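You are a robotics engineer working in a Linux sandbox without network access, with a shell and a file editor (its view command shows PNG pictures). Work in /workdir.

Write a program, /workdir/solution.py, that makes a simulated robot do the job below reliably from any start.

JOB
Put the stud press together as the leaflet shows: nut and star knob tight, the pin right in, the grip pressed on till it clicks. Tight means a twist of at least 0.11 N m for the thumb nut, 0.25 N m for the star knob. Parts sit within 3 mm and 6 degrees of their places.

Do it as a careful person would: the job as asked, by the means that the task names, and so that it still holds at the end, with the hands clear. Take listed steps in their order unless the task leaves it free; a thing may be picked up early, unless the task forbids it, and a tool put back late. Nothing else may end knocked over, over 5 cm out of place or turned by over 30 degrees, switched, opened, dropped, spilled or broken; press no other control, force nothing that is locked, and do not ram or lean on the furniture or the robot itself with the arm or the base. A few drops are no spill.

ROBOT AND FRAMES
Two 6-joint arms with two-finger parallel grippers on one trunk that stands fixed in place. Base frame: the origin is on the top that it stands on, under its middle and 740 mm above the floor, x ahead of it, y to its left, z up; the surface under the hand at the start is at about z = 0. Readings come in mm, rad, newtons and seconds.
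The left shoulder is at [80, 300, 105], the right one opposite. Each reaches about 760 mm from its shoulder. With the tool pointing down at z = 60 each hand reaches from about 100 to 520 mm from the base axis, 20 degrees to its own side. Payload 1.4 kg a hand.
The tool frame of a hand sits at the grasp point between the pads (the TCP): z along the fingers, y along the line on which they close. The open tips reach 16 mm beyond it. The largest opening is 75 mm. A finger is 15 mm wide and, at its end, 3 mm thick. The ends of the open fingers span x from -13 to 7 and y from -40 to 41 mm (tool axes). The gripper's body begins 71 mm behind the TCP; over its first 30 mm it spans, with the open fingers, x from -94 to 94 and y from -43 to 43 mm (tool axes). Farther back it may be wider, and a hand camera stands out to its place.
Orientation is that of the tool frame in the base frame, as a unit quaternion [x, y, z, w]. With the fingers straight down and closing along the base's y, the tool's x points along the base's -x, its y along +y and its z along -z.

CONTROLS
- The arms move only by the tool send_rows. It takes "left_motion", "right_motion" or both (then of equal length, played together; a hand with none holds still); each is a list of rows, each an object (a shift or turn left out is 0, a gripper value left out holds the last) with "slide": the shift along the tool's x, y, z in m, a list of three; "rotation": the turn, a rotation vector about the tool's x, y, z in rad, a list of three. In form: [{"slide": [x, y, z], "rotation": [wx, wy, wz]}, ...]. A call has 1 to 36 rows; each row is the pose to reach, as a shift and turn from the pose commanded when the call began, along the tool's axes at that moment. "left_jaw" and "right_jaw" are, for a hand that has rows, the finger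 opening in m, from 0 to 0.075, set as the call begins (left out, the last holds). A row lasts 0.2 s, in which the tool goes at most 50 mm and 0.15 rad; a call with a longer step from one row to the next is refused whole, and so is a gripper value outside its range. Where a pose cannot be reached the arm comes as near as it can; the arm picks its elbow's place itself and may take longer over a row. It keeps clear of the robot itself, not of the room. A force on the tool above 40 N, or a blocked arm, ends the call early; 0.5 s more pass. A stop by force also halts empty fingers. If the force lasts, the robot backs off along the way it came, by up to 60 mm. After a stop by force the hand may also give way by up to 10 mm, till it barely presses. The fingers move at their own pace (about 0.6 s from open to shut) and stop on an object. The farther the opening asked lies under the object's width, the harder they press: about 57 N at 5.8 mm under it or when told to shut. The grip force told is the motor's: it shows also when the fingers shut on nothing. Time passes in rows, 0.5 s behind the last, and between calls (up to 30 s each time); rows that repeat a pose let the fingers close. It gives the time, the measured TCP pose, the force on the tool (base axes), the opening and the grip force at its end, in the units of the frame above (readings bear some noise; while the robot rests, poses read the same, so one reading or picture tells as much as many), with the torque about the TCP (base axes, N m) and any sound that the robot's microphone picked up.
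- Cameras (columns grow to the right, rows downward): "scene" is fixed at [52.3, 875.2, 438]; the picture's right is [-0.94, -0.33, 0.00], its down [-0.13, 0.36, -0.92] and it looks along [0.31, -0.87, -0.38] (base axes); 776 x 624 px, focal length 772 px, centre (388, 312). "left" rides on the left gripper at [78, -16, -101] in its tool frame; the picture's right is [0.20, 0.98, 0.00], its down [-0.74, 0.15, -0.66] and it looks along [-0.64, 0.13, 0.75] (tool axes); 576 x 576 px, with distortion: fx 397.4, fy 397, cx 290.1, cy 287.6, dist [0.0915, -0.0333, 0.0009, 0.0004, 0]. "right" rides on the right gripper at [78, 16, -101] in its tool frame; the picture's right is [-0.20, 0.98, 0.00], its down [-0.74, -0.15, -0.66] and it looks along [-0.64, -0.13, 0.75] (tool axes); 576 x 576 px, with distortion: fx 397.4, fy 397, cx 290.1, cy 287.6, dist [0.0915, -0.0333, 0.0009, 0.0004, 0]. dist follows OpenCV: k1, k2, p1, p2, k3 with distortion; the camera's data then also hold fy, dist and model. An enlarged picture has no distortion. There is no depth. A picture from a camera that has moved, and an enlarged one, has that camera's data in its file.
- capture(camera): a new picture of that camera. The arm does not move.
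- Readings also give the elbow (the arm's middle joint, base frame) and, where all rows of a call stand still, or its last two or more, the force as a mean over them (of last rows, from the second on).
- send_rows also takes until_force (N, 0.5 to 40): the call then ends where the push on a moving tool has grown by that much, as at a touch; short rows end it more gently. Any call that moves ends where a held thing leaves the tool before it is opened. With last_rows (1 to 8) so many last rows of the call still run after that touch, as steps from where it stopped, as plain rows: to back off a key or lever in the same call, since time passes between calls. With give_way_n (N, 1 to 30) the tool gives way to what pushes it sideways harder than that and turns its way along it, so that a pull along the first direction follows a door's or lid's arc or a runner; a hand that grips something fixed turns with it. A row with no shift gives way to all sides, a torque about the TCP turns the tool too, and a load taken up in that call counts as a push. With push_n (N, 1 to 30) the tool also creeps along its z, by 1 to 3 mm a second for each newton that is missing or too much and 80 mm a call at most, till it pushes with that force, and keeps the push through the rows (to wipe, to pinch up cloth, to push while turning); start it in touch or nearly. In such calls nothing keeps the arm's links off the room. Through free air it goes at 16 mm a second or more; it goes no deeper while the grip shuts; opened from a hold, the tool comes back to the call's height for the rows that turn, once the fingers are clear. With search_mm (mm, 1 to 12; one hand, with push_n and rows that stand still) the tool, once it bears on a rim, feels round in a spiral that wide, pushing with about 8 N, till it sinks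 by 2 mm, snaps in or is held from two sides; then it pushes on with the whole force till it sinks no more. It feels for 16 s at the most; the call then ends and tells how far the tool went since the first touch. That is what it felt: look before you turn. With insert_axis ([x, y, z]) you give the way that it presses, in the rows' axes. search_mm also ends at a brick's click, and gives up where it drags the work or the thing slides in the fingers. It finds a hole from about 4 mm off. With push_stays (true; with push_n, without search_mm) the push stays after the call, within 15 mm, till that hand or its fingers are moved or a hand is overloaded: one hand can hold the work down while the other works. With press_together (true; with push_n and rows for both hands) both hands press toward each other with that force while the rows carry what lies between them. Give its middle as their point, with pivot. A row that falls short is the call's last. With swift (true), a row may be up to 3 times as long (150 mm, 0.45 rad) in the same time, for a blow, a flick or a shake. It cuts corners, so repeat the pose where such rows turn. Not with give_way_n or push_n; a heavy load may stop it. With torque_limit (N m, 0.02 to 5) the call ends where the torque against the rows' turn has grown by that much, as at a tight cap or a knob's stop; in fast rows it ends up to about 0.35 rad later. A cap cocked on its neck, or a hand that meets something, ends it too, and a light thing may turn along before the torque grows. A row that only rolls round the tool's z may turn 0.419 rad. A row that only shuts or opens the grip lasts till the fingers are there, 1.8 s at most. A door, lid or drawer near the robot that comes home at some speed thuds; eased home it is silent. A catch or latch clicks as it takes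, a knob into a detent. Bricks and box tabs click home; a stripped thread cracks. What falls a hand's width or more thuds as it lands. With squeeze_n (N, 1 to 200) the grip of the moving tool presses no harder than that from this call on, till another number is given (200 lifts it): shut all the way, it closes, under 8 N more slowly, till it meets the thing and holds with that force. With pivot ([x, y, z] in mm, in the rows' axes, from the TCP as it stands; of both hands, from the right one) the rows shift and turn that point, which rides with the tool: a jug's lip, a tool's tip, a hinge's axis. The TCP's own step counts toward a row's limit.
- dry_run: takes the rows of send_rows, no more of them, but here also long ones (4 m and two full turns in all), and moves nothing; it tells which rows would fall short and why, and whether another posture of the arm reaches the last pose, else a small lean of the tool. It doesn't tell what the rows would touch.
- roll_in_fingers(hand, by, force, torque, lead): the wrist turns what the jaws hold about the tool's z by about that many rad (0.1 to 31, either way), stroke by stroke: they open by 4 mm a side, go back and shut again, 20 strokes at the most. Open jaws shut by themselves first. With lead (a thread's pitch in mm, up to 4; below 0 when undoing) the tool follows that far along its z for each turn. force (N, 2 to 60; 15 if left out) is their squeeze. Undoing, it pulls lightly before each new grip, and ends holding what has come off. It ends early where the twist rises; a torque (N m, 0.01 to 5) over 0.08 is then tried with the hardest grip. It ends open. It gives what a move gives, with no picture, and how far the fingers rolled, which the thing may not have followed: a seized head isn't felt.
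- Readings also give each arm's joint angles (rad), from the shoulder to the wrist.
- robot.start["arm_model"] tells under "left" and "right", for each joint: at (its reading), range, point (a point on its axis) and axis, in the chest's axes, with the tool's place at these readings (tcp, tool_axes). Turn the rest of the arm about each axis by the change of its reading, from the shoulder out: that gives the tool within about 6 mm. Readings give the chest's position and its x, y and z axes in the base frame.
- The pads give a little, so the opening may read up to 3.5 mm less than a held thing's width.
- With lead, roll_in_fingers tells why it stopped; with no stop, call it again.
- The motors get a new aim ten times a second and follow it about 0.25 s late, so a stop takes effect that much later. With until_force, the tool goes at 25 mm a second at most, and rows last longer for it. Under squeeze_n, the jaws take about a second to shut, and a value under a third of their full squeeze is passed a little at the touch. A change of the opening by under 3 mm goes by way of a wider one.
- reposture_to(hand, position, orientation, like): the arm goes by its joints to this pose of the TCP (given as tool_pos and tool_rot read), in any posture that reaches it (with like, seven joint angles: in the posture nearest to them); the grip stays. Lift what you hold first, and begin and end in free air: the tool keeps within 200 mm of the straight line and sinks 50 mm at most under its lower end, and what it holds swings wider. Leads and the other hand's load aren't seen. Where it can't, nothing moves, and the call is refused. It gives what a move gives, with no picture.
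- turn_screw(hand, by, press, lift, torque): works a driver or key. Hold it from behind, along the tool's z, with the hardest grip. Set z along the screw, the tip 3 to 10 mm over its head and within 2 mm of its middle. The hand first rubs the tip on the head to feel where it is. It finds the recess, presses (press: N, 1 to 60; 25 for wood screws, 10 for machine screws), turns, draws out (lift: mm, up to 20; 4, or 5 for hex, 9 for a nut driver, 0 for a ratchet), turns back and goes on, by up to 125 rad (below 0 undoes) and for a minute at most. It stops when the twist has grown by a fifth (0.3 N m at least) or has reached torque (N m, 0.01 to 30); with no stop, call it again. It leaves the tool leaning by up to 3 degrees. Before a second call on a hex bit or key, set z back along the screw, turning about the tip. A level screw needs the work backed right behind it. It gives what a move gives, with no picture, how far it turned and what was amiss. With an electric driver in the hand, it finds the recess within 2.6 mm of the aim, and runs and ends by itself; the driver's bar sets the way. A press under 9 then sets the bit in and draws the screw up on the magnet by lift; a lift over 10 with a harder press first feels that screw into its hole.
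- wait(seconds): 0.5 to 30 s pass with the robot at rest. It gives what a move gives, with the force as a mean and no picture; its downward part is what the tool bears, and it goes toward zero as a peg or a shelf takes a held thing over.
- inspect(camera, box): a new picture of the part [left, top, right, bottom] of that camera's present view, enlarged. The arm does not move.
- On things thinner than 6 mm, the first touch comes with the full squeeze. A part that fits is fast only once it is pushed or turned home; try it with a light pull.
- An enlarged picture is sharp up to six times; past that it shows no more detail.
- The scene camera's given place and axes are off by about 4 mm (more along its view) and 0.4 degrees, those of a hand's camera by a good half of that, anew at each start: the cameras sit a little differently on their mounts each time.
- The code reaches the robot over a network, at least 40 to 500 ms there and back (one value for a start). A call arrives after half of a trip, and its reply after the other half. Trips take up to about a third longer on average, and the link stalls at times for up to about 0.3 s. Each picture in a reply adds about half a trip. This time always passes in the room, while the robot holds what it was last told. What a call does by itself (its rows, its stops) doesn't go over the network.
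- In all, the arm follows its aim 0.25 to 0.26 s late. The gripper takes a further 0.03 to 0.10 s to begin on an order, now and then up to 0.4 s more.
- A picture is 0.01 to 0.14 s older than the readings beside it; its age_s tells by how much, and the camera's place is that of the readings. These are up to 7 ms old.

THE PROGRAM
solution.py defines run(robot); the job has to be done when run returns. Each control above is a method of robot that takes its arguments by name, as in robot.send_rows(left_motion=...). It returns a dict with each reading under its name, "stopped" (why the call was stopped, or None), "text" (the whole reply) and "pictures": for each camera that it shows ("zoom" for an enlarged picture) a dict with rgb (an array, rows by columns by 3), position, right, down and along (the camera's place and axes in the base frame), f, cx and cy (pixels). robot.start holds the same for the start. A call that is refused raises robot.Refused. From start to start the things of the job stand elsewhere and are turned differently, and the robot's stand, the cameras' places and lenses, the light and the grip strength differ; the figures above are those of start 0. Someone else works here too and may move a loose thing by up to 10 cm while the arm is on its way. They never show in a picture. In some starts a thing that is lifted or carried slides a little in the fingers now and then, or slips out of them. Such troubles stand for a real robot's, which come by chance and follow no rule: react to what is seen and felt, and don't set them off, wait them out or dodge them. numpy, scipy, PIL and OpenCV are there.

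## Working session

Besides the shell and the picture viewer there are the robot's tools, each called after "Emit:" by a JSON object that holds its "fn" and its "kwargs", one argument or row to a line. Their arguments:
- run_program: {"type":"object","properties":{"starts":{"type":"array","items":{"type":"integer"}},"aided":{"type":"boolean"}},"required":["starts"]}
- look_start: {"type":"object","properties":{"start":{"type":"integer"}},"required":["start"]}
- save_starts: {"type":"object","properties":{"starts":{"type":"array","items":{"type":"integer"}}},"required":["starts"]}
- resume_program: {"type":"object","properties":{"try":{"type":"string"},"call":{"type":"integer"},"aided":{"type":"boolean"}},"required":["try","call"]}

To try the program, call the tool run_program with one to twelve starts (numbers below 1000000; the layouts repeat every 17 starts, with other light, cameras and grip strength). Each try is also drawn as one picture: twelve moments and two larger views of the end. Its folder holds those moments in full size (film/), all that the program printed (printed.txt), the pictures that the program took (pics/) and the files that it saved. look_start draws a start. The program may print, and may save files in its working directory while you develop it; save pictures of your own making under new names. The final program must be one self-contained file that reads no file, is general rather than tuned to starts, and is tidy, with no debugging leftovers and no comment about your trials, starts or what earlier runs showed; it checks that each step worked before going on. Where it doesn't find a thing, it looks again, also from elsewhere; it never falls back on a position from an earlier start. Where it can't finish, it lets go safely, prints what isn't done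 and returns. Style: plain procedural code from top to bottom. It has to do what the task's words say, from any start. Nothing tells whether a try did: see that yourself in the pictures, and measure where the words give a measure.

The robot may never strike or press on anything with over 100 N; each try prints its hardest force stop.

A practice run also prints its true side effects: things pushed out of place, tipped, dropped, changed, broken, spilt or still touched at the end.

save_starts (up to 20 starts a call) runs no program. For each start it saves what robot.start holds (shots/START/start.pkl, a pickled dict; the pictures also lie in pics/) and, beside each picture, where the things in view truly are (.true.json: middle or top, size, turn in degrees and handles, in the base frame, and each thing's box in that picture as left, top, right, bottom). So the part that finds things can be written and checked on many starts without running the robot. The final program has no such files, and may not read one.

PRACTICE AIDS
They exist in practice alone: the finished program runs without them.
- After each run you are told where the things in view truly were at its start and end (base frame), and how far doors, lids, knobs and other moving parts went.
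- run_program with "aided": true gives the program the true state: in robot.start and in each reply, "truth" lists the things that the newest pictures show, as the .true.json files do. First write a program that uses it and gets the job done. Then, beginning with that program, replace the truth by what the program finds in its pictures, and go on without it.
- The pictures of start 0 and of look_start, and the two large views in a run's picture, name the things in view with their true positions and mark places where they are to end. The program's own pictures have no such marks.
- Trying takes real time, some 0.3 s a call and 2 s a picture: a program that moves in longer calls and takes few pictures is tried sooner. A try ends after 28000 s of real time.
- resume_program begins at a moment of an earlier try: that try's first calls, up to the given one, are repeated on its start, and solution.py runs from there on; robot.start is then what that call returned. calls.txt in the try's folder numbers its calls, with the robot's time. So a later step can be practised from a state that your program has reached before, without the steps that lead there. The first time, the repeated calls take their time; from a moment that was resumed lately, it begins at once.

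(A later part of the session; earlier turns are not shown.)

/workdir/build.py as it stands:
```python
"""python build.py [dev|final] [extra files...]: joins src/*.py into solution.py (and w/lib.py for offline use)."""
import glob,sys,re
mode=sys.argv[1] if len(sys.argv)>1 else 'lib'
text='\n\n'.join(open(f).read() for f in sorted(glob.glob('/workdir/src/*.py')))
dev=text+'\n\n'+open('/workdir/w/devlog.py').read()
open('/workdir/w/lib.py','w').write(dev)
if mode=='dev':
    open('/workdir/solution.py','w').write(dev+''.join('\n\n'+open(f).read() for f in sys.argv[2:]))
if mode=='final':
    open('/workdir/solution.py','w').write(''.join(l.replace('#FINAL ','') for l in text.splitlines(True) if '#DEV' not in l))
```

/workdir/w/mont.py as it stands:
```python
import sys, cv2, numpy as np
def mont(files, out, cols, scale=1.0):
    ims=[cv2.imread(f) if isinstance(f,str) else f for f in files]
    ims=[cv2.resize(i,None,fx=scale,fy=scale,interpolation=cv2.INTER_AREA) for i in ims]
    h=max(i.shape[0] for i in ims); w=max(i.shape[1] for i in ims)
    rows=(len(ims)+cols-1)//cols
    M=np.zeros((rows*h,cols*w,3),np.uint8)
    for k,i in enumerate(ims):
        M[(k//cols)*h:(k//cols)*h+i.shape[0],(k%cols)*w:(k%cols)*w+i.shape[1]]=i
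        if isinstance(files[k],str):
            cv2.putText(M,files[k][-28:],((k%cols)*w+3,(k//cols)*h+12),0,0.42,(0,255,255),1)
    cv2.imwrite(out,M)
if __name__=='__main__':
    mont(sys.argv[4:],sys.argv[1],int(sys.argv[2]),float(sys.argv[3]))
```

```bash
cd /workdir && cat src/05_shapes.py src/06_parts.py src/07_fitting.py
```

```text
# ---------------------------------------------------------------- shapes, made of convex solids

def arc(centre, radius, first=0.0, last=360.0, count=36):
    angles = np.linspace(first, last, count + 1) * DEG
    return np.asarray(centre, float) + radius * np.c_[np.cos(angles), np.sin(angles)]


def prism(outline, low, high, axis=2):
    """Corners of an outline drawn out along an axis."""
    return np.concatenate([np.insert(np.asarray(outline, float), axis, level, axis=1) for level in (low, high)])


def box(xs, ys, zs):
    return np.array([(x, y, z) for x in xs for y in ys for z in zs], float)


def lathe(profile, centre=(0, 0), axis=2):
    """Corners of a turned solid, from (radius, level) pairs."""
    return np.concatenate([np.insert(arc(centre, radius)[:-1], axis, level, axis=1) for radius, level in profile])


def rim(outline, level, facing, axis=2):
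    """A closed line on a face, such as a hole's rim, with the way that the face looks."""
    return np.insert(np.asarray(outline, float), axis, level, axis=1), facing * np.eye(3)[axis]


def new_solid(corners):
    hull = ConvexHull(corners)
    middle = (corners.min(axis=0) + corners.max(axis=0)) / 2
    return Record(hull=hull, corners=corners[hull.vertices], planes=np.unique(hull.equations.round(4), axis=0),
                  middle=middle, radius=norm(corners - middle).max())


def distance_to(solids, points, reach=np.inf):
    """About how far points lie outside the solids (below zero: inside); beyond the reach it is not worked out."""
    flat = points.reshape(-1, 3)
    result = np.full(len(flat), reach)
    for solid in solids:
        near = np.flatnonzero(norm(flat - solid.middle) < solid.radius + reach)
        for rows in np.array_split(near, len(near) // 10000 + 1):
            result[rows] = np.minimum(result[rows], (flat[rows] @ solid.planes[:, :3].T + solid.planes[:, 3]).max(axis=1))
    return result.reshape(points.shape[:-1])


def skin(solids, spacing):
    """Points spread evenly over the solids' outer faces."""
    faces = np.concatenate([solid.hull.points[solid.hull.simplices] for solid in solids])
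    areas = norm(np.cross(faces[:, 1] - faces[:, 0], faces[:, 2] - faces[:, 0])) / 2
    faces = np.repeat(faces, np.ceil(5 * areas / spacing ** 2).astype(int), axis=0)
    points = np.sum(faces * RANDOM.dirichlet([0.7] * 3, len(faces))[..., None], axis=1)
    points = points[np.unique(np.floor(points / spacing) @ [1, 1e3, 1e6], return_index=True)[1]]
    return points[distance_to(solids, points, 1.0) > -0.1]


def covering_balls(solids, slack):
    """Rows of centre and radius of balls that cover the solids and stand out by no more than slack(centres)."""
    outside = skin(solids, 2.0)
    outside = outside[RANDOM.random(len(outside)) < 6 / slack(outside) ** 2]
    centres = outside[RANDOM.integers(len(outside), size=4000)]
    centres = centres + RANDOM.normal(size=centres.shape) * (slack(centres) * RANDOM.uniform(0.3, 3, len(centres)))[:, None]
    depth = -distance_to(solids, centres)
    balls = np.c_[centres, depth + slack(centres)][depth > 0]
    covers, chosen = cdist(balls[:, :3], outside) < balls[:, 3:], []
    while covers.any():
        chosen.append(covers.sum(axis=1).argmax())
        covers = covers[:, ~covers[chosen[-1]]]
    return balls[chosen]


def edge_points(a, b, one, two, spacing):
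    """Rows of: a point on an edge, the edge's direction, its two faces' normals, the length that it stands for."""
    lengths = norm(b - a)
    counts = np.ceil(lengths / spacing).astype(int)
    edge = np.repeat(np.arange(len(a)), counts)
    share = (np.arange(len(edge)) - np.repeat(np.cumsum(counts) - counts, counts) + 0.5) / counts[edge]
    return np.c_[a[edge] + (b - a)[edge] * share[:, None], unit(b - a)[edge], one[edge], two[edge],
                 lengths[edge] / counts[edge]]


def new_shape(pieces, rims=(), spacing=1.5, slack=lambda centres: np.full(len(centres), 3.0), wire=None):
    """A shape with the points on its edges that a picture may show, points in, on and round it, and covering balls."""
    solids = [new_solid(np.asarray(piece, float)) for piece in pieces]
    edges = []
    for solid in solids:
        hull, normals = solid.hull, solid.hull.equations[:, :3]
        face, corner = np.nonzero(hull.neighbors > np.arange(len(normals))[:, None])
        bent = np.sum(normals[face] * normals[hull.neighbors[face, corner]], axis=1) < 0.9999
        face, corner = face[bent], corner[bent]
        ends = [hull.points[hull.simplices[face, (corner + k) % 3]] for k in (1, 2)]
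        rows = edge_points(*ends, normals[face], normals[hull.neighbors[face, corner]], spacing)
        out = unit(rows[:, 6:9] + rows[:, 9:12])
        around = [rows[:, :3] + 0.25 * (out * np.cos(a) + np.cross(rows[:, 3:6], out) * np.sin(a))
                  for a in (np.arange(24) + 0.5) * 15 * DEG]
        filled, own = [(distance_to(group, np.array(around), 1.0) < 0.005).sum(axis=0) for group in (solids, [solid])]
        edges.append(rows[(filled == own) | ((abs(filled - 12) > 1) & (filled < 22))])
    for points, normal in rims:
        normals = np.tile(normal, (len(points), 1))
        edges.append(edge_points(points, np.roll(points, -1, axis=0), normals, normals, spacing))
    edges = np.concatenate(edges)
    bend = np.sum(edges[:, 6:9] * edges[:, 9:12], axis=1)
    corners = np.concatenate([solid.corners for solid in solids])
    low, high = corners.min(axis=0), corners.max(axis=0)
    cloud = RANDOM.uniform(low - 7, high + 7, (12000, 3))
    depth = distance_to(solids, cloud)
    return Record(solids=solids, edges=edges, sharp=(bend < 0.8) | (bend > 0.99995), corners=corners,
                  bounds=box(*zip(low, high)), middle=cloud[depth < 0].mean(axis=0), radius=norm(high - low) / 2,
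                  core=cloud[depth < -0.5][:250], halo=cloud[(depth > 2) & (depth < 7)][:350],
                  skin=skin(solids, spacing + 0.5), balls=covering_balls(solids, slack), wire=wire)


def hidden(solids, eye, points):
    """Which points lie behind one of the solids, seen from the eye."""
    result = np.zeros(len(points), bool)
    lengths = norm(eye - points)
    ways = (eye - points) / lengths[:, None]
    for solid in solids:
        near = np.flatnonzero(~result & (norm(np.cross(solid.middle - points, ways)) < solid.radius))
        height = points[near] @ solid.planes[:, :3].T + solid.planes[:, 3] + 0.12
        climb = ways[near] @ solid.planes[:, :3].T
        crossing = -height / np.where(abs(climb) < 1e-9, 1e-9, climb)
        enters = np.where(climb <= -1e-9, crossing, 0).max(axis=1, initial=0)
        leaves = np.where(climb > -1e-9, crossing, np.inf).min(axis=1, initial=np.inf)
        result[near] = enters < np.minimum(leaves, lengths[near])
    return result
# ---------------------------------------------------------------- the hands, the press and its parts
# The press's frame: on the bench under the column, x toward the die, z up.

BED, SHOULDER, HEAD_HEIGHT, COLLAR = 24.0, 105.0, 40.0, 118.3
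STUD_X, PIVOT_X, BORE_X, PIVOT_Z = 43.0, 52.2, 88.0, 83.2


def hand_shapes():
    """A finger with its pad in the plane y = 0, the gripper's body, and the camera on its stalk in its own frame."""
    tip = box((-3, 6), (0, 2.5), [16])
    knuckle = box((-26, 6.5), (0, 5.5), [-8])
    root = np.r_[box((-62, 7.5), (0, 19), [-41]), box((-62, 7.5), (0, 27), (-58, -64))]
    finger = [np.r_[tip, knuckle], np.r_[knuckle, root], box((-94, -62), (0, 27), (-64, -46))]
    body = [box((-94, 8), (-43, 43), (-84, -60)), lathe([(29, -84), (29, -197)], (-44, 0)),
            box((-94, -70), (-15, 15), (-110, -84))]
    camera = [box((-11, 11), (-11, 11), (-24, -2)), np.r_[box((-4, 4), [0], (-17, -9)), box((-4, 4), [85], (52, 64))]]

    def slack(centres):
        return np.minimum(1.2 + 0.085 * (16 - centres[:, 2]), 8.0)

    return {"finger": new_shape(finger, slack=slack),
            "thumb": new_shape([piece * [1, -1, 1] for piece in finger], slack=slack),
            "palm": new_shape(body, spacing=4.0, slack=slack),
            "camera": new_shape(camera, spacing=4.0, slack=lambda centres: np.full(len(centres), 7.0))}


def star_lobes():
    lobe = np.r_[[(0, 0), (10.35, -7.52)], arc((15.4, 0), 4.5, -68, 68, 8), [(10.35, 7.52)]]
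    return [apply(turn(Z, 72 * DEG * k), prism(lobe, 13.2, 24.5)) for k in range(5)]


def coil():
    """The spring's wire: points along its middle line, and its radius."""
    heights = np.interp(np.linspace(0, 6, 217), [0, 1, 5, 6], [1.1, 3.3, 22.7, 24.9])
    points = np.c_[arc((0, 0), 8.2, 0, 6 * 360, 216), heights]
    return Record(edges=edge_points(points[:-1], points[1:], points, points, 2.0), radius=1.07)


def press_shapes():
    bed = np.r_[arc((-28, 28), 12, 87, 180, 8), arc((-28, -28), 12, 180, 273, 8),
                arc((94, -3.1), 30.2, -87, 0, 9), arc((94, 3.1), 30.2, 0, 87, 9)]
    beam = np.r_[arc((-15.6, 12), 6, 90, 180, 5), arc((-15.6, -12), 6, 180, 270, 5), arc((BORE_X, 0), 18, -90, 90, 16)]
    cheek = np.r_[[(PIVOT_X - 15.7, 39.2), (PIVOT_X + 15.7, 39.2)], arc((PIVOT_X, PIVOT_Z), 12.6, 0, 180, 16)]
    bar = np.r_[arc((0, 0), 10.8, 90, 270, 16), [(112.3, -6.8), (112.3, 7.0)]]
    square = 10.8 * np.array([(1, 1), (1, -1), (-1, -1), (-1, 1)])
    sleeve, bore = lathe([(10.7, 0), (10.7, 75), (8.5, 79), (5, 80)]), rim(arc((0, 0), 6.2), 0, -1)
    base = [prism(bed, 0, 23.3), box((-15.8, 15.8), (-15.5, 15.5), (24.8, 103.8)),
            box((-9.8, 9.8), (-9.8, 9.8), (103.8, 143.2)), lathe([(3.9, 143.2), (3.9, 153.8), (2.9, 154.8)]),
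            lathe([(2.9, 24.2), (2.9, 36.2), (2.1, 37)], (STUD_X, 0)),
            box((-60, -40), (-11.8, 11.8), (0, 6.2)), box((122, 143.8), (-11.8, 11.8), (0, 6.2)),
            box((28, 56.5), (13.7, 16.7), (24.2, 26.5)), box((28, 56.5), (-16.7, -13.7), (24.2, 26.5))]
    return {
        "base": new_shape(base, [rim(arc((BORE_X, 0), 5.5), 23.8, 1)], 2.5),
        "base with its die": new_shape([*base, lathe([(10, 24.2), (10, 35.1), (8.8, 36.2)], (BORE_X, 0))],
                                       [rim(arc((BORE_X, 0), 6.5), 36.2, 1)], 2.5),
        "die": new_shape([lathe([(4.3, 0), (5, 0.8), (5, 10)]), lathe([(10, 10), (10, 20.9), (8.8, 22)])],
                         [rim(arc((0, 0), 6.5), 22, 1)]),
        "guide": new_shape([box((-17.8, 18.2), (-12.9, 12.9), (0, 3.8)), box((18.2, 21.9), (-25.9, 25.9), (0, 20))],
                           [rim(arc((0, 0), 3.7), 3.8, 1), rim(arc((0, 0), 3.7), 0, -1)]),
        "nut": new_shape([lathe([(5.9, 0), (5.9, 14)]), lathe([(10.2, 14), (10.2, 24)])],
                         [rim(arc((0, 0), 3), 24, 1), rim(arc((0, 0), 3), 0, -1)]),
        "head": new_shape(
            [prism(beam, 0.4, 39.2), prism(cheek, 4.8, 12.3, 1), prism(cheek, -12.3, -4.8, 1)],
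            [rim(outline, level, facing) for level, facing in ((0.3, -1), (39.7, 1))
             for outline in (arc((BORE_X, 0), 6.6), square)]
            + [rim(arc((PIVOT_X, PIVOT_Z), 4.4), 12.3 * side, side, 1) for side in (1, -1)], 2.0),
        "knob": new_shape([lathe([(12.9, 0), (12.9, 8)]), lathe([(9, 8), (9, 13.2)])] + star_lobes()),
        "spring": new_shape([lathe([(9.2, 0.4), (9.2, 25.6)])],
                            [rim(arc((0, 0), 7.3), 25.6, 1), rim(arc((0, 0), 7.3), 0.4, -1)], wire=coil()),
        "ram": new_shape([lathe([(5, 0), (5.95, 1), (5.95, 100)]), lathe([(11.4, 100), (11.4, 107), (10.5, 108)])]),
        "lever": new_shape(
            [prism(bar, -3.8, 3.8, 1), prism([(21.5, -9), (32, -15.6), (39.8, -15.6), (51.6, -8.7)], -3.8, 3.8, 1),
             lathe([(8.9, 112.3), (8.9, COLLAR)], axis=0), lathe([(5.95, COLLAR), (5.95, 158), (4.5, 160)], axis=0)],
            [rim(arc((0, 0), 4.4), 3.8 * side, side, 1) for side in (1, -1)], 2.0),
        "pin": new_shape([lathe([(2.1, 0), (3.95, 3.2), (3.95, 30)]), lathe([(7.5, 30), (7.5, 42), (6.5, 43)])]),
        "grip": new_shape([sleeve], [bore]),
        "grip with its bore stressed": new_shape([sleeve], 6 * [bore]),
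        "block": new_shape([box((-68, 68), (-25, 25), (0, 35.8))], spacing=3.0),
        "rest": new_shape([box((-24, 24), (-8.5, 3), (0, 4))]
                          + [box((24 * side, 40 * side), ys, zs) for side in (1, -1)
                             for ys, zs in (((-45, 46), (0, 11.7)), ((15.5, 18.5), (11.7, 16.5)), ((44, 47), (11.7, 16.5)))],
                          spacing=2.5),
    }


UNSEEN, BENCH, GREY, RED, WOOD, BRASS, BLUE = range(7)
ROUND = 24

# Each thing's colour, how many turns about its z leave it the same, and how high its holder may lift it.
THINGS = {"base": (RED, 1, 0), "head": (RED, 1, 0), "block": (WOOD, 2, 0), "rest": (WOOD, 1, 0),
          "lever": (GREY, 1, 9), "grip": (GREY, ROUND, 11.5), "ram": (GREY, ROUND, 4), "knob": (GREY, 5, 0),
          "guide": (GREY, 1, 0), "spring": (BLUE, ROUND, 0), "nut": (BRASS, ROUND, 0), "die": (BRASS, ROUND, 26),
          "pin": (BRASS, ROUND, 6)}

WEIGHTS = {"head": 4.7, "lever": 1.7, "ram": 1.0, "guide": 0.6, "spring": 0.05}

# Where a part may be pinched: the point between the pads, the line on which they close, its width there, a cost.
PINCHES = {
    "die": [((0, 0, 17), X, 20, 0), ((0, 0, 4.5), X, 10, 3)],
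    "guide": [((20, 0, 13), X, 4, 0), ((20, 0, 12), Y, 52, 0.6)],
    "nut": [((0, 0, 20), X, 20.4, 0), ((0, 0, 5.5), X, 12, 3)],
    "head": [((50, 0, 72), Y, 24.6, 0), ((47, 0, 24), Y, 36, 0.5), ((20, 0, 20), Z, 40, 2)],
    "knob": [((1.4, 0, 19), X, 37, 0), ((0, 0, 4), X, 26, 3)],
    "spring": [((0, 0, 16), X, 18.4, 0)],
    "ram": [((0, 0, 104), X, 22.8, 0), ((0, 0, 60), X, 12, 0)],
    "lever": [((x, 0, 0), Y, 8, abs(x - 68) / 35) for x in (25, 65, 85, 105)]
             + [((x, 0, 0), Z, 21.6 - x / 14.5, abs(x - 70) / 40) for x in (64, 76, 100)],
    "pin": [((0, 0, 37.5), X, 15, 0), ((0, 0, 40), X, 15, 0.6), ((0, 0, 14), X, 8, 1)],
    "grip": [((0, 0, z), X, 21.4, abs(z - 44) / 40) for z in (18, 40, 48, 62)],
}

# Where on the pad, in the tool's frame, a pinch may lie; near the tip it holds less steadily.
PAD_SPOTS = [((0, 0, 10.5), 0.7), ((-3, 0, 4.5), 0.2), ((-7, 0, -2), 0.0)]


def upright(down):
    """The turn that brings a direction to point straight down."""
    axis = np.cross(down, -Z)
    return pose(axes=rot(unit(axis if norm(axis) > 1e-6 else X) * angle_between(down, -Z)))


def resting_poses(shape, symmetry):
    """The ways in which a shape can lie on a level surface, its middle over the origin."""
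    planes, found = new_solid(shape.corners).planes, []
    for *down, offset in planes[np.argsort(planes[:, 2])]:
        down = np.array(down)
        height = -offset - down @ shape.middle
        steady = np.max(planes[:, :3] @ (shape.middle + height * down) + planes[:, 3]) < 0.002
        alike = apply(turn(Z, np.arange(symmetry) * 2 * np.pi / symmetry), down)
        if steady and all(angle_between(alike, -place[2, :3]).min() > 12 * DEG for place in found):
            found.append(pose(Z * height) @ upright(down) @ pose(-shape.middle))
    return found


def possible_grasps(shapes, name):
    """All the ways to hold a part: its poses in the tool's frame, with the width between the pads and a cost."""
    found = []
    for point, closing, width, cost in PINCHES.get(name, []):
        for spot, extra in PAD_SPOTS:
            for side in (1,) if THINGS[name][1] == ROUND else (1, -1):
                for angle in np.arange(0, 360, 15) * DEG:
                    grasp = pose(spot) @ turn(Y, angle) @ turn(X, np.pi / 2) @ upright(side * closing) @ pose(-np.array(point))
                    points = apply(grasp, shapes[name].skin[::3])
                    from_pad = np.c_[points[:, 0], abs(points[:, 1]) - width / 2 - 1, points[:, 2]]
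                    if (distance_to(shapes["palm"].solids, points, 6.0).min() > 5
                            and distance_to(shapes["finger"].solids, from_pad, 1.0).min() > 0):
                        found.append((grasp, width, cost + extra))
    return Record(**{key: np.array([row[k] for row in found]) for k, key in enumerate(("poses", "widths", "costs"))})


def new_thing(shapes, name):
    shape, (colour, symmetry, lift) = shapes[name], THINGS[name]
    rests = resting_poses(shape, symmetry)
    return Record(name=name, shape=shape, colour=colour, lift=lift, weight=WEIGHTS.get(name, 0.3),
                  turns=turn(Z, np.arange(symmetry) * 2 * np.pi / symmetry), grasps=possible_grasps(shapes, name),
                  rests=rests[:1] if name in ("base", "block", "rest") else rests, pairs=None,
                  pose=None, not_at=[], spin=np.eye(4), match=0.7, checked=False, handled=False, fitted=False, failures=0)
# ---------------------------------------------------------------- fitting shapes to pictures

def shading(view):
    """The picture in a form in which steps of brightness and of colour count alike, in thousandths."""
    if view.shades is None:
        logs = 1000 * np.log(cv2.GaussianBlur(view.rgb.astype(np.float32), (0, 0), 0.9) + 14)
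        view.shades = (logs + 0.8 * (logs - logs.mean(axis=2, keepdims=True))).astype(np.int16)
    return view.shades


def unblocked(view, points, screens, border=3):
    """Which points lie in the picture and behind none of the screens, given as (shape, pose)."""
    eye, pixels = view.pose[:3, 3], project(view, points)
    free = ((points - eye) @ view.pose[:3, 2] > 20) & (pixels > border).all(axis=1)
    free &= (pixels < np.array(view.rgb.shape[1::-1]) - 1 - border).all(axis=1)
    ways = unit(points - eye)
    for shape, place in screens:
        near = free & (norm(np.cross(apply(place, shape.bounds.mean(axis=0)) - eye, ways)) < shape.radius)
        if near.any():
            back = inverse(place)
            free[near] = ~hidden(shape.solids, apply(back, eye), apply(back, points[near]))
    return free


def wire_edges(wire, eye):
    """Rows of edge points on both sides of a coiled wire, but for those that the wire itself hides."""
    side = wire.radius * unit(np.cross(wire.edges[:, 3:6], eye - wire.edges[:, :3]))
    rows = np.r_[wire.edges, wire.edges] + np.pad(np.r_[side, -side], ((0, 0), (0, 10)))
    ways, middles = rows[:, :3] - eye, wire.edges[:, :3] - eye
    crossed = cdist(unit(ways), unit(middles)) * norm(middles) < 1.05 * wire.radius
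    return rows[~(crossed & (norm(middles) < norm(ways)[:, None] - 1.5)).any(axis=1)]


def seen_edges(view, shape, place, screens):
    """The rows of the shape's edge points that the view shows, and which of them are on its outline."""
    eye = apply(inverse(place), view.pose[:3, 3])
    if shape.wire and view.focal[0] > 3 * norm(eye):
        edges = wire_edges(shape.wire, eye)
        edges = edges[unblocked(view, apply(place, edges[:, :3]), screens)]
        return edges, np.ones(len(edges), bool)
    toward = eye - shape.edges[:, :3]
    one, two = [np.sum(toward * shape.edges[:, k:k + 3], axis=1) > 0 for k in (6, 9)]
    rows = np.flatnonzero((one != two) | (one & shape.sharp))
    rows = rows[unblocked(view, apply(place, shape.edges[rows, :3]), [(shape, place), *screens])]
    return shape.edges[rows], (one != two)[rows]


def edge_scan(view, shape, place, screens, reach):
    """How strongly the picture changes across each of the shape's edges, up to so many mm to either side."""
    edges, outline = seen_edges(view, shape, place, screens)
    if len(edges) < 8:
        return None
    points = apply(place, edges[:, :3])
    pixels = project(view, points)
    along = project(view, points + 0.1 * edges[:, 3:6] @ place[:3, :3].T) - pixels
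    scale = view.focal[0] / np.median(norm(points - view.pose[:3, 3]))
    weight = edges[:, 12] * norm(along) / (0.1 * scale) * np.where(outline, 1.0, 0.6)
    along = unit(along)
    across = along[:, ::-1] * [-1, 1]
    stride = max(1.0, reach * scale / 25)
    offsets = stride * np.arange(-int(reach * scale / stride) - 4, int(reach * scale / stride) + 5)
    shades = shading(view) if stride < 1.5 else cv2.GaussianBlur(shading(view), (0, 0), 0.6 * stride)
    spots = pixels[:, None] + across[:, None] * offsets[:, None]
    limit = np.array(view.rgb.shape[1::-1]) - 1
    strips = np.array([sample(shades, np.clip(spots + side * stride * along[:, None], 0, limit))
                       for side in (-3, -1.5, 0, 1.5, 3)], np.float32) / 1000
    mean = strips.mean(axis=0)
    change = norm(mean[:, 2:] - mean[:, :-2]) - 0.35 * norm(strips[3] - strips[1])[:, 1:-1]
    change = np.maximum(change, 0)
    before, middle, after = change[:, :-2], change[:, 1:-1], change[:, 2:]
    peak = (middle >= before) & (middle > after)
    bend = np.minimum(before + after - 2 * middle, -1e-6)
    offsets = offsets[2:-2] + stride * np.where(peak, 0.5 * (before - after) / bend, 0)
    floor = 0.035 + 2 * np.percentile(change, 35)
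    strength = peak * middle ** 3 / (middle ** 3 + floor ** 3) * (0.6 + 0.4 * np.minimum(middle / 0.4, 1))
    return Record(view=view, points=edges[:, :3], pixels=pixels, across=across, offsets=offsets / scale,
                  strength=strength, weight=weight, scale=scale, outline=outline)


def edge_travel(scan, places):
    """How many mm each scanned point has gone across its edge when the shape takes these poses."""
    return np.sum((project(scan.view, apply(places, scan.points)) - scan.pixels) * scan.across, axis=-1) / scan.scale


def fit_shape(shape, place, sights, spread, reaches=(4.0, 1.5, 0.8), prior=None):
    """Moves a shape till its edges lie on those in the pictures.

    sights are (view, screens); spread's columns are the steps (see nudged) by which the pose may well be off from
    the prior one.
    """
    prior = place if prior is None else prior
    state = np.linalg.lstsq(spread, difference(place, prior), rcond=None)[0]
    for reach in reaches:
        scans = [scan for view, screens in sights if (scan := edge_scan(view, shape, place, screens, reach))]
        for width in reach * np.array([0.7, 0.6, 0.5, 0.4, 0.32, 0.25]):
            trials = nudged(prior, (state + np.r_[[0 * state], 1e-3 * np.eye(len(state))]) @ spread.T)
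            stiffness, pull = np.eye(len(state)), -state
            for scan in scans:
                travel = edge_travel(scan, trials)
                slopes, misses = (travel[1:] - travel[0]) * 1e3, scan.offsets - travel[0][:, None]
                blur = max(width, 0.9 / scan.scale)
                odds = scan.strength * np.exp(-0.5 * (misses / blur) ** 2)
                total = odds.sum(axis=1)
                weight = scan.weight * total / (total + 0.15) / (blur ** 2 + 0.05)
                stiffness = stiffness + (slopes * weight) @ slopes.T
                pull = pull + (slopes * weight) @ ((odds * misses).sum(axis=1) / (total + 1e-9))
            state = state + np.linalg.solve(stiffness, pull)
        place = nudged(prior, spread @ state)
    return place


def edge_match(shape, place, sights):
    """The share of the shape's visible edges that the pictures bear out, and their length in mm."""
    borne, length = 0.0, 1e-6
    for view, screens in sights:
        if scan := edge_scan(view, shape, place, screens, 1.5):
            near = scan.strength * np.exp(-0.5 * (scan.offsets / max(0.45, 1.0 / scan.scale)) ** 2)
            borne, length = borne + near.max(axis=1) @ scan.weight, length + scan.weight.sum()
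    return borne / length, length


def loose(shift, twist, lift=None, tilt=None):
    """A spread: mm in the level, degrees about the vertical, mm up and degrees of tilt."""
    lift, tilt = shift if lift is None else lift, twist if tilt is None else tilt
    return np.diag([shift, shift, lift, tilt * DEG, tilt * DEG, twist * DEG])


def slid(thing, place):
    """The poses to try for a thing: a long one's long edges fit however far it is slid along them."""
    size = np.ptp(thing.shape.bounds, axis=0)
    shifts = [0, -6, 6, -12, 12] if size.max() > 2.8 * np.median(size) else [0]
    return list(place @ pose(np.outer(shifts, np.eye(3)[size.argmax()])))


def refit(thing, sights, spread):
    """Fits a thing near its pose; from farther starts too, if it matches worse than it used to. Gives match and pose."""
    best, starts = (0.0, thing.pose), [thing.pose, *slid(thing, thing.pose)]
    for attempt in range(-len(starts), 20):
        start = starts[attempt] if attempt < 0 else nudged(
            thing.pose, spread @ RANDOM.normal(size=spread.shape[1]) * (attempt + 1) ** 0.5 * 0.6)
        reaches = (4.0, 2.0, 1.0, 0.6) if -len(starts) < attempt < 0 or attempt % 2 else (1.5, 1.0, 0.6)
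        place = fit_shape(thing.shape, start, sights, spread, reaches, thing.pose)
        match = edge_match(thing.shape, place, sights)[0]
        if match > best[0] + 0.01 + 0.003 * norm((place - best[1])[:3, 3]):
            best = (match, place)
        if attempt >= -1 and best[0] > (0.87 if attempt < 7 else 0.72) * thing.match:
            break
    return best


def spun(thing, place):
    """The poses to try for a thing whose turn about its own axis shows but is not known."""
    angles = np.arange(8) * 45 if thing.shape.wire else np.arange(4) * 18 if thing.name == "knob" else np.zeros(1)
    return list(place @ turn(Z, angles * DEG))
```

```bash
cd /workdir && cat src/10_looking.py
```

```text
# ---------------------------------------------------------------- looking

# Postures of the left arm, in degrees, that look over its half of the bench from high above anything on it.
SURVEY = np.array([
    (17, -52, 101, 95, 27, -49), (46, 2, 85, 84, 46, -111), (26, -8, 87, 97, 34, -113), (-29, 26, 59, 87, 56, -96),
    (-43, -14, 93, 95, 48, -49), (-41, 4, 79, 94, 54, -5), (-57, -13, 80, 97, 9, -45), (-36, -23, 92, 97, -18, -110),
    (-6, -17, 84, 97, -5, -112), (-50, -6, 99, 29, 14, -113), (-45, 34, 22, 94, 12, -45), (-47, 7, 66, 96, -19, 21),
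    (-74, 4, 82, 97, -46, 100), (-46, 33, 27, 97, -6, 101), (-16, 5, 68, 97, -1, 110), (28, -27, 93, 97, 6, 104),
    (-14, -25, 102, 86, -31, 109), (-91, -44, 102, 92, -24, 93)]) * DEG


def look(cell, arm, points=None):
    """A picture from a hand's camera; with points, enlarged round them."""
    if points is None:
        picture = cell.robot.capture(camera=arm.name)["pictures"][arm.name]
    else:
        lens = cell.lenses[arm.name]
        lens.pose = camera_pose(arm, arm.joints)
        pixels, size = project(lens, points), lens.rgb.shape[0]
        half = np.clip(np.ptp(pixels, axis=0).max() / 2 + 18, size / 12, size / 2)
        middle = np.clip((pixels.min(axis=0) + pixels.max(axis=0)) / 2, half, size - half)
        corners = [int(round(v)) for v in (*(middle - half), *(middle + half))]
        picture = cell.robot.inspect(camera=arm.name, box=corners)["pictures"]["zoom"]
    view, other = hand_view(arm, picture), cell.arms[OTHER[arm.name]]
    view.screens = hand_pieces(cell, arm, arm.tool, arm.gap)[:3] + hand_pieces(cell, other, other.tool, other.gap)
    return view


def viewpoint(cell, arm, points, screens, dislike):
    """Joint readings from which a hand's camera sees the points, or None. dislike rates the directions to the camera."""
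    count, middle, radius = 20000, points.mean(axis=0), norm(points - points.mean(axis=0)).max()
    away = RANDOM.uniform(175 + 0.7 * radius, 330 + 2 * radius, count)
    spots = apply(arm.mount, unit(RANDOM.uniform([-0.3, -0.45, 1], [0.3, -0.3, 1], (count, 3))) * away[:, None])
    axes = Rotation.random(count, RANDOM).as_matrix()
    tools = pose(middle - (axes @ spots[..., None])[..., 0], axes)
    joints = joints_for(arm, tools)
    costs = (dislike(unit((tools @ arm.mount)[:, :3, 3] - middle)) + abs(away - 175 - 1.8 * radius) / 500
             + norm((joints - arm.joints) * JOINT_LEVER) / 2500)
    order = np.argsort(costs)
    order = order[joint_room(joints[order]) > 0.08]
    space, lens, other = surroundings(cell, arm), cell.lenses[arm.name], cell.arms[OTHER[arm.name]]
    links = arm_balls(cell, other, other.joints[None], other.gap)[0, -10:]
    screens, best = screens + hand_pieces(cell, other, other.tool, other.gap), (np.inf, None)
    for k in order[:700]:
        if costs[k] > best[0]:
            break
        if clearance(cell, space, arm, joints[k], arm.gap, load_of(arm))[0] < 20:
            continue
        lens.pose = tools[k] @ arm.mount
        if (cdist(np.linspace(lens.pose[:3, 3], middle, 12), links[:, :3]) > links[:, 3]).all():
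            seen = unblocked(lens, points, screens + hand_pieces(cell, arm, tools[k], arm.gap)[:3]).mean()
            if seen > 0.15 and costs[k] + 2 * (1 - seen) < best[0]:
                best = (costs[k] + 2 * (1 - seen), joints[k])
    return best[1]


def go_and_see(cell, arm, points, screens, dislike):
    """Takes a hand's camera to where it sees the points. Tells whether it got there."""
    for _ in range(2):
        joints = viewpoint(cell, arm, points, screens, dislike)
        route = None if joints is None else find_route(cell, arm, joints, arm.gap)
        if route is not None:
            travel(cell, arm, joints, route=route)
            return True
    return False


def unlike(taken):
    """A rating of directions that favours looking slantwise from above, and across these directions."""
    return lambda ways: sum(1.5 * (ways @ way) ** 2 for way in taken) + abs(ways[:, 2] - 0.6)


def nearer_first(cell, place):
    return sorted(cell.arms.values(), key=lambda arm: (arm.holds is not None, norm(arm.foot[:3, 3] - place)))


def look_round(cell, things, outline, count, first=None, across=()):
    """Up to so many pictures of some things from different sides, by whichever hand can take them."""
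    views, points = [], np.concatenate([sample_points(thing) for thing in things])
    for arm in nearer_first(cell, points[0]):
        while len(views) < count and not arm.stays:
            taken = [unit(view.pose[:3, 3] - points.mean(axis=0)) for view in views]
            dislike = first if first and not views else unlike([*taken, *across])
            park(cell, cell.arms[OTHER[arm.name]])
            if not go_and_see(cell, arm, points, screens_for(cell, things), dislike):
                break
            views.append(look(cell, arm, outline))
    return views


def screens_for(cell, things):
    return [(other.shape, other.pose) for other in standing_things(cell, [thing.name for thing in things])]


def outline_of(thing):
    return apply(thing.pose, thing.shape.bounds)


def sample_points(thing):
    """A few points on a thing's upper surfaces."""
    points = apply(thing.pose, thing.shape.skin[::len(thing.shape.skin) // 60])
    return points[points[:, 2] > np.percentile(points[:, 2], 35)]


def survey(cell):
    """Pictures of the whole bench from the free hands. Where there is no room, the arm is turned less far."""
    views = []
    for arm in cell.arms.values():
        park(cell, arm)
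    for arm in [arm for arm in cell.arms.values() if not arm.holds]:
        side, space = SIDE[arm.name], surroundings(cell, arm)
        for posture in SURVEY:
            choices = posture * [(side * share, 1, 1, 1, side, side) for share in np.linspace(1, 0.3, 15)]
            for joints in choices[clearance(cell, space, arm, choices, arm.gap) > 18][:1]:
                travel(cell, arm, joints, 4.0)
                views.append(look(cell, arm))
        park(cell, arm)
    return views


def search(cell, views, wanted):
    """Finds out from a survey which loose things still lie where they did, and where the others are."""
    for thing in standing_things(cell):
        if not thing.fitted and judge(cell, thing, thing.pose, views, 3.0)[0] < 0.5:
            thing.pose = None
    for thing in cell.things.values():
        thing.checked &= thing.pose is not None
    note_clutter(cell, views, hunt(cell, views, wanted))


def laid_down(thing, place):
    """The nearest pose in which a thing rests on the bench."""
    rests = (np.array(thing.rests)[:, None] @ thing.turns).reshape(-1, 4, 4)
    rest = rests[np.argmax(rests[:, 2, :3] @ place[2, :3])]
    between = place @ inverse(rest)
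    rest = turn(Z, np.arctan2(between[1, 0] - between[0, 1], between[0, 0] + between[1, 1])) @ rest
    return shifted(rest, (apply(place, thing.shape.middle) - apply(rest, thing.shape.middle)) * [1, 1, 0])


def close_guesses(cell, thing):
    """The poses that a thing may have where it was seen from afar.

    A round one may lie either way round, but not with its head in the block.
    """
    middle = outline_of(thing).mean(axis=0)
    flipped, turned = [pose(middle) @ turn(axis, np.pi) @ pose(-middle) @ thing.pose for axis in (thing.pose[:3, 0], Z)]
    if thing.shape.wire and flipped[2, 2] > 0:
        return spun(thing, flipped)
    if on_press(cell, thing):
        return spun(thing, thing.pose) + press_seats(cell, thing)
    ways = [thing.pose, flipped, turned] if len(thing.turns) == ROUND and not thing.shape.wire else spun(thing, thing.pose)
    block = [other for other in standing_things(cell, [thing.name]) if other.name == "block"]
    head_free = unexplained(block, apply(np.array(ways), Z * (thing.shape.bounds[-1] - 4)), 6.0)
    return [guess for way, free in zip(ways, head_free) if free or not head_free.any() for guess in slid(thing, way)]


def best_lookalike(cell, thing, place, sights):
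    """How well the best of the other loose brass parts fits where a brass part seems to be, top on top."""
    matches = [0.0]
    for other in cell.things.values():
        if other.colour == thing.colour == BRASS and other is not thing and not (other.fitted or other.handled):
            guess = place @ pose(Z * (thing.shape.bounds[-1] - other.shape.bounds[-1]))
            matches.append(fit_resting(other, guess, sights, (4.0, 1.5, 0.8))[0])
    return max(matches)


def look_closely(cell, thing):
    """Fits a thing in enlarged pictures. Tells whether it is there."""
    count, least = (2, 0.44) if thing.name in STEPS else (4, 0.33)
    endwise = (lambda ways: -3 * abs(ways @ thing.pose[:3, 2])) if thing.name == "grip" and not on_press(cell, thing) else None
    views = look_round(cell, [thing], outline_of(thing), count, endwise)
    sights = sights_of(cell, thing, views)
    finds = [fit_resting(thing, guess, sights, reaches) for guess in close_guesses(cell, thing)
             for reaches in ((4.0, 1.5, 0.8), (1.5, 0.8))]
    if thing.handled and not on_press(cell, thing):
        finds += [fit_resting(thing, laid_down(thing, place), sights, (8.0, 4.0, 1.5, 0.8))
                  for _, place in sorted(finds, key=lambda find: -find[0])[:4]]
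    if thing.name == "grip":
        match, place = max(finds, key=lambda find: edge_match(cell.shapes["grip with its bore stressed"], find[1], sights)[0])
    else:
        match, place = max(finds, key=lambda find: find[0])
    log(' close', thing.name, len(views), 'match', match, best_lookalike(cell, thing, place, sights), difference(place, thing.pose) / [1, 1, 1, DEG, DEG, DEG], place[:3, 3])  #DEV
    show(cell, 'close', sights, thing, place)  #DEV
    if match > max(least - 0.02 * thing.failures, best_lookalike(cell, thing, place, sights) - 0.04):
        thing.pose, thing.match, thing.not_at = place, match, []
    elif views:
        thing.pose, thing.not_at = None, [*thing.not_at, thing.pose]
    return thing.pose is not None


def locate(cell, thing):
    """Makes sure of where a thing is. If it is not there, looks the whole bench over, in the end also among its likes."""
    views = []
    for _ in range(5):
        if thing.pose is None:
            for other in standing_things(cell):
                if views and other.colour == thing.colour and not (other.checked or other.fitted):
                    other.pose = None
            views = views or survey(cell)
            search(cell, views, thing)
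        if thing.pose is not None and (thing.checked or look_closely(cell, thing)):
            thing.checked = True
            return
    raise Trouble(f"the {thing.name} is nowhere to be seen")
```

```bash
cd /workdir && ls runs | tail -20; ls runs/031_start112* | grep -v "jpg\|pkl" ; grep -n "again\|straight\|pressed\|   lever\|led" runs/031_start112*/log.txt | tail -30; cat w/s1.py | head -40; grep -n "def show" -A14 w/*.py build.py | head -60
```

```text
026_start84
027_start100
027_start85
027_start88
027_start91
027_start93
027_start97
027_start98
027_start99
028_start99
029_start99
030_start99
031_start101
031_start103
031_start104
031_start106
031_start107
031_start109
031_start111
031_start112
calls.txt
film
film.png
log.txt
pics
printed.txt
rec.txt
replies.txt
solution.py
298:[1332]   again head 0.64 [-0.06  0.54  0.65  0.92 -0.11 -0.28]
398:[1649]   again head 0.64 [-0.2   0.52  0.86  0.12  0.   -0.23]
646:[2168]   pressed 0.76 [1.56 1.35 0.83] False
654:[2200]   pressed 0.73 [-0.31  0.81  2.16] False
660:[2216]   again lever 0.70 [ 0.44  1.52  0.71  3.82 -0.35  1.3 ]
683:[2286]    lever 0.71 [ 3.16 -1.65  0.66  0.24  0.42 -0.09]
689:[2293]    lever 0.77 [ 0.12  0.02  0.15  0.1   0.25 -0.04]
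707:[2332]    lever 0.68 [ 0.94  1.47 -3.32 -0.61 -1.19  0.67]
710:[2334]   pressed 0.83 [0.42 1.38 0.6 ] True
714:[2346]   pressed 0.66 [-0.31  1.01  1.81] True
719:[2364]   again head 0.67 [ 0.02 -0.37  0.56 -0.16 -0.05  1.94]
724:[2380]   again lever 0.67 [ 0.69  0.25  1.29  3.71  0.08 -0.85]
726:[2381]   straight 1.94 5.35 [np.float64(-0.061086523819801536), 0.0] left 1.17
737:[2399]    led [-0.57  1.09 -1.88]
741:[2404]    led [-0.9   3.46 -2.86]
742:[2416]    lever 0.72 [ 1.5  -0.21 -1.65  0.3  -1.26 -0.42]
745:[2418]   pressed 0.77 [-0.01  2.51  1.77] True
749:[2428]   pressed 0.81 [0.06 0.68 1.2 ] True
754:[2449]   again head 0.61 [ 0.21  0.42  0.52  0.36 -0.16  0.6 ]
759:[2467]   again lever 0.51 [-0.54 -0.41  1.7   6.35 -2.25  4.57]
761:[2468]   straight 0.60 13.16 [0.0] right 1.54
773:[2492]    led [0.84 0.43 0.82]
774:[2503]    lever 0.69 [-4.58  2.97  1.58 -0.43 -0.23  0.5 ]
777:[2505]   pressed 0.68 [1.05 4.25 3.04] True
781:[2515]   pressed 0.76 [0.01 0.78 0.56] True
from lib import *
import pickle,glob,time,sys
from mont import mont
NAMES={'die':'lower die','guide':'edge guide','nut':'thumb nut','head':'press head','knob':'star knob','spring':'return spring','ram':'press ram','lever':'press lever','pin':'pivot pin','grip':'lever grip','block':'parts block','rest':'lever rest'}
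def load(s): return pickle.load(open(sorted(glob.glob(f'/workdir/runs/*_start{s}/survey.pkl'))[-1],'rb'))
if __name__=='__main__':
    ims=[];z=[]
    for s in (0,2,3,4,6,7,8,10,12):
        cell,views,sv,truth=load(s); cell.shapes=hand_shapes() if s==0 else shp; shp=cell.shapes
        y,x=np.meshgrid(np.arange(560,-500,-1.7),np.arange(640,-80,-1.7)); G=np.dstack([x,y,0*x+10]); best=np.full(x.shape,-1.);im=np.zeros(x.shape+(3,),np.uint8)
        for v in views:
            px=project(v,G); d=unit(v.pose[:3,3]-G)[...,2]; ok=(px>0).all(2)&(px[...,0]<575)&(px[...,1]<np.minimum(215+abs(px[...,0]-288)*1.1,400))&((G-v.pose[:3,3])@v.pose[:3,2]>0)
            k=ok&(d>best); best[k]=d[k]; im[k]=sample(v.rgb,px)[k][:,::-1]
        cv2.putText(im,str(s),(5,20),0,.7,(0,255,255),2); ims.append(im)
        if s in (2,8):
            c=np.array(truth['pivot pin']['centre']); print(truth['pivot pin'])
            vs=[v for v in views if (project(v,c)>20).all() and (project(v,c)<[556,260]).all()]; vs.sort(key=lambda v:norm(v.pose[:3,3]-c))
            z+=[overlay(v,[],crop=c+45*np.r_[np.eye(3),-np.eye(3)],size=300) for v in vs[:6]]
    mont(ims,'m.png',3); mont(z,'m2.png',6)
w/devlog.py:21:def show(cell, tag, sights, thing, place):
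w/devlog.py-22-    if _LOG is None or not sights: return
w/devlog.py-23-    _N[0]+=1; ims=[]
w/devlog.py-24-    for view,screens in sights:
w/devlog.py-25-        items=[(thing.shape,place)]
w/devlog.py-26-        if tag in('grasp','seated') and thing.name in STEPS:
w/devlog.py-27-            h=cell.things[STEPS[thing.name].host]
w/devlog.py-28-            if h.pose is not None: items.append((h.shape,h.pose))
w/devlog.py-29-        ims.append(overlay(view,items,screens,size=576))
w/devlog.py-30-    cv2.imwrite(f'{_N[0]:03d}_{tag}_{thing.name}.jpg',np.hstack(ims)); log('      pic',_N[0])
w/devlog.py-31-    vs=[]
w/devlog.py-32-    for v,s in sights:
w/devlog.py-33-        w=Record(**v.__dict__); w.shades=w.colours=None; w.rgb=cv2.imencode('.png',v.rgb)[1]
w/devlog.py-34-        names={id(x):n for n,x in cell.shapes.items()}; w.screens=[(names[id(a)],b) for a,b in s]; vs.append(w)
w/devlog.py-35-    _pickle.dump((thing.name,thing.pose,place,vs),open(f'{_N[0]:03d}.pkl','wb'))
--
w/lib.py:2658:def show(cell, tag, sights, thing, place):
w/lib.py-2659-    if _LOG is None or not sights: return
w/lib.py-2660-    _N[0]+=1; ims=[]
w/lib.py-2661-    for view,screens in sights:
w/lib.py-2662-        items=[(thing.shape,place)]
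w/lib.py-2663-        if tag in('grasp','seated') and thing.name in STEPS:
w/lib.py-2664-            h=cell.things[STEPS[thing.name].host]
w/lib.py-2665-            if h.pose is not None: items.append((h.shape,h.pose))
w/lib.py-2666-        ims.append(overlay(view,items,screens,size=576))
w/lib.py-2667-    cv2.imwrite(f'{_N[0]:03d}_{tag}_{thing.name}.jpg',np.hstack(ims)); log('      pic',_N[0])
w/lib.py-2668-    vs=[]
w/lib.py-2669-    for v,s in sights:
w/lib.py-2670-        w=Record(**v.__dict__); w.shades=w.colours=None; w.rgb=cv2.imencode('.png',v.rgb)[1]
w/lib.py-2671-        names={id(x):n for n,x in cell.shapes.items()}; w.screens=[(names[id(a)],b) for a,b in s]; vs.append(w)
w/lib.py-2672-    _pickle.dump((thing.name,thing.pose,place,vs),open(f'{_N[0]:03d}.pkl','wb'))
```

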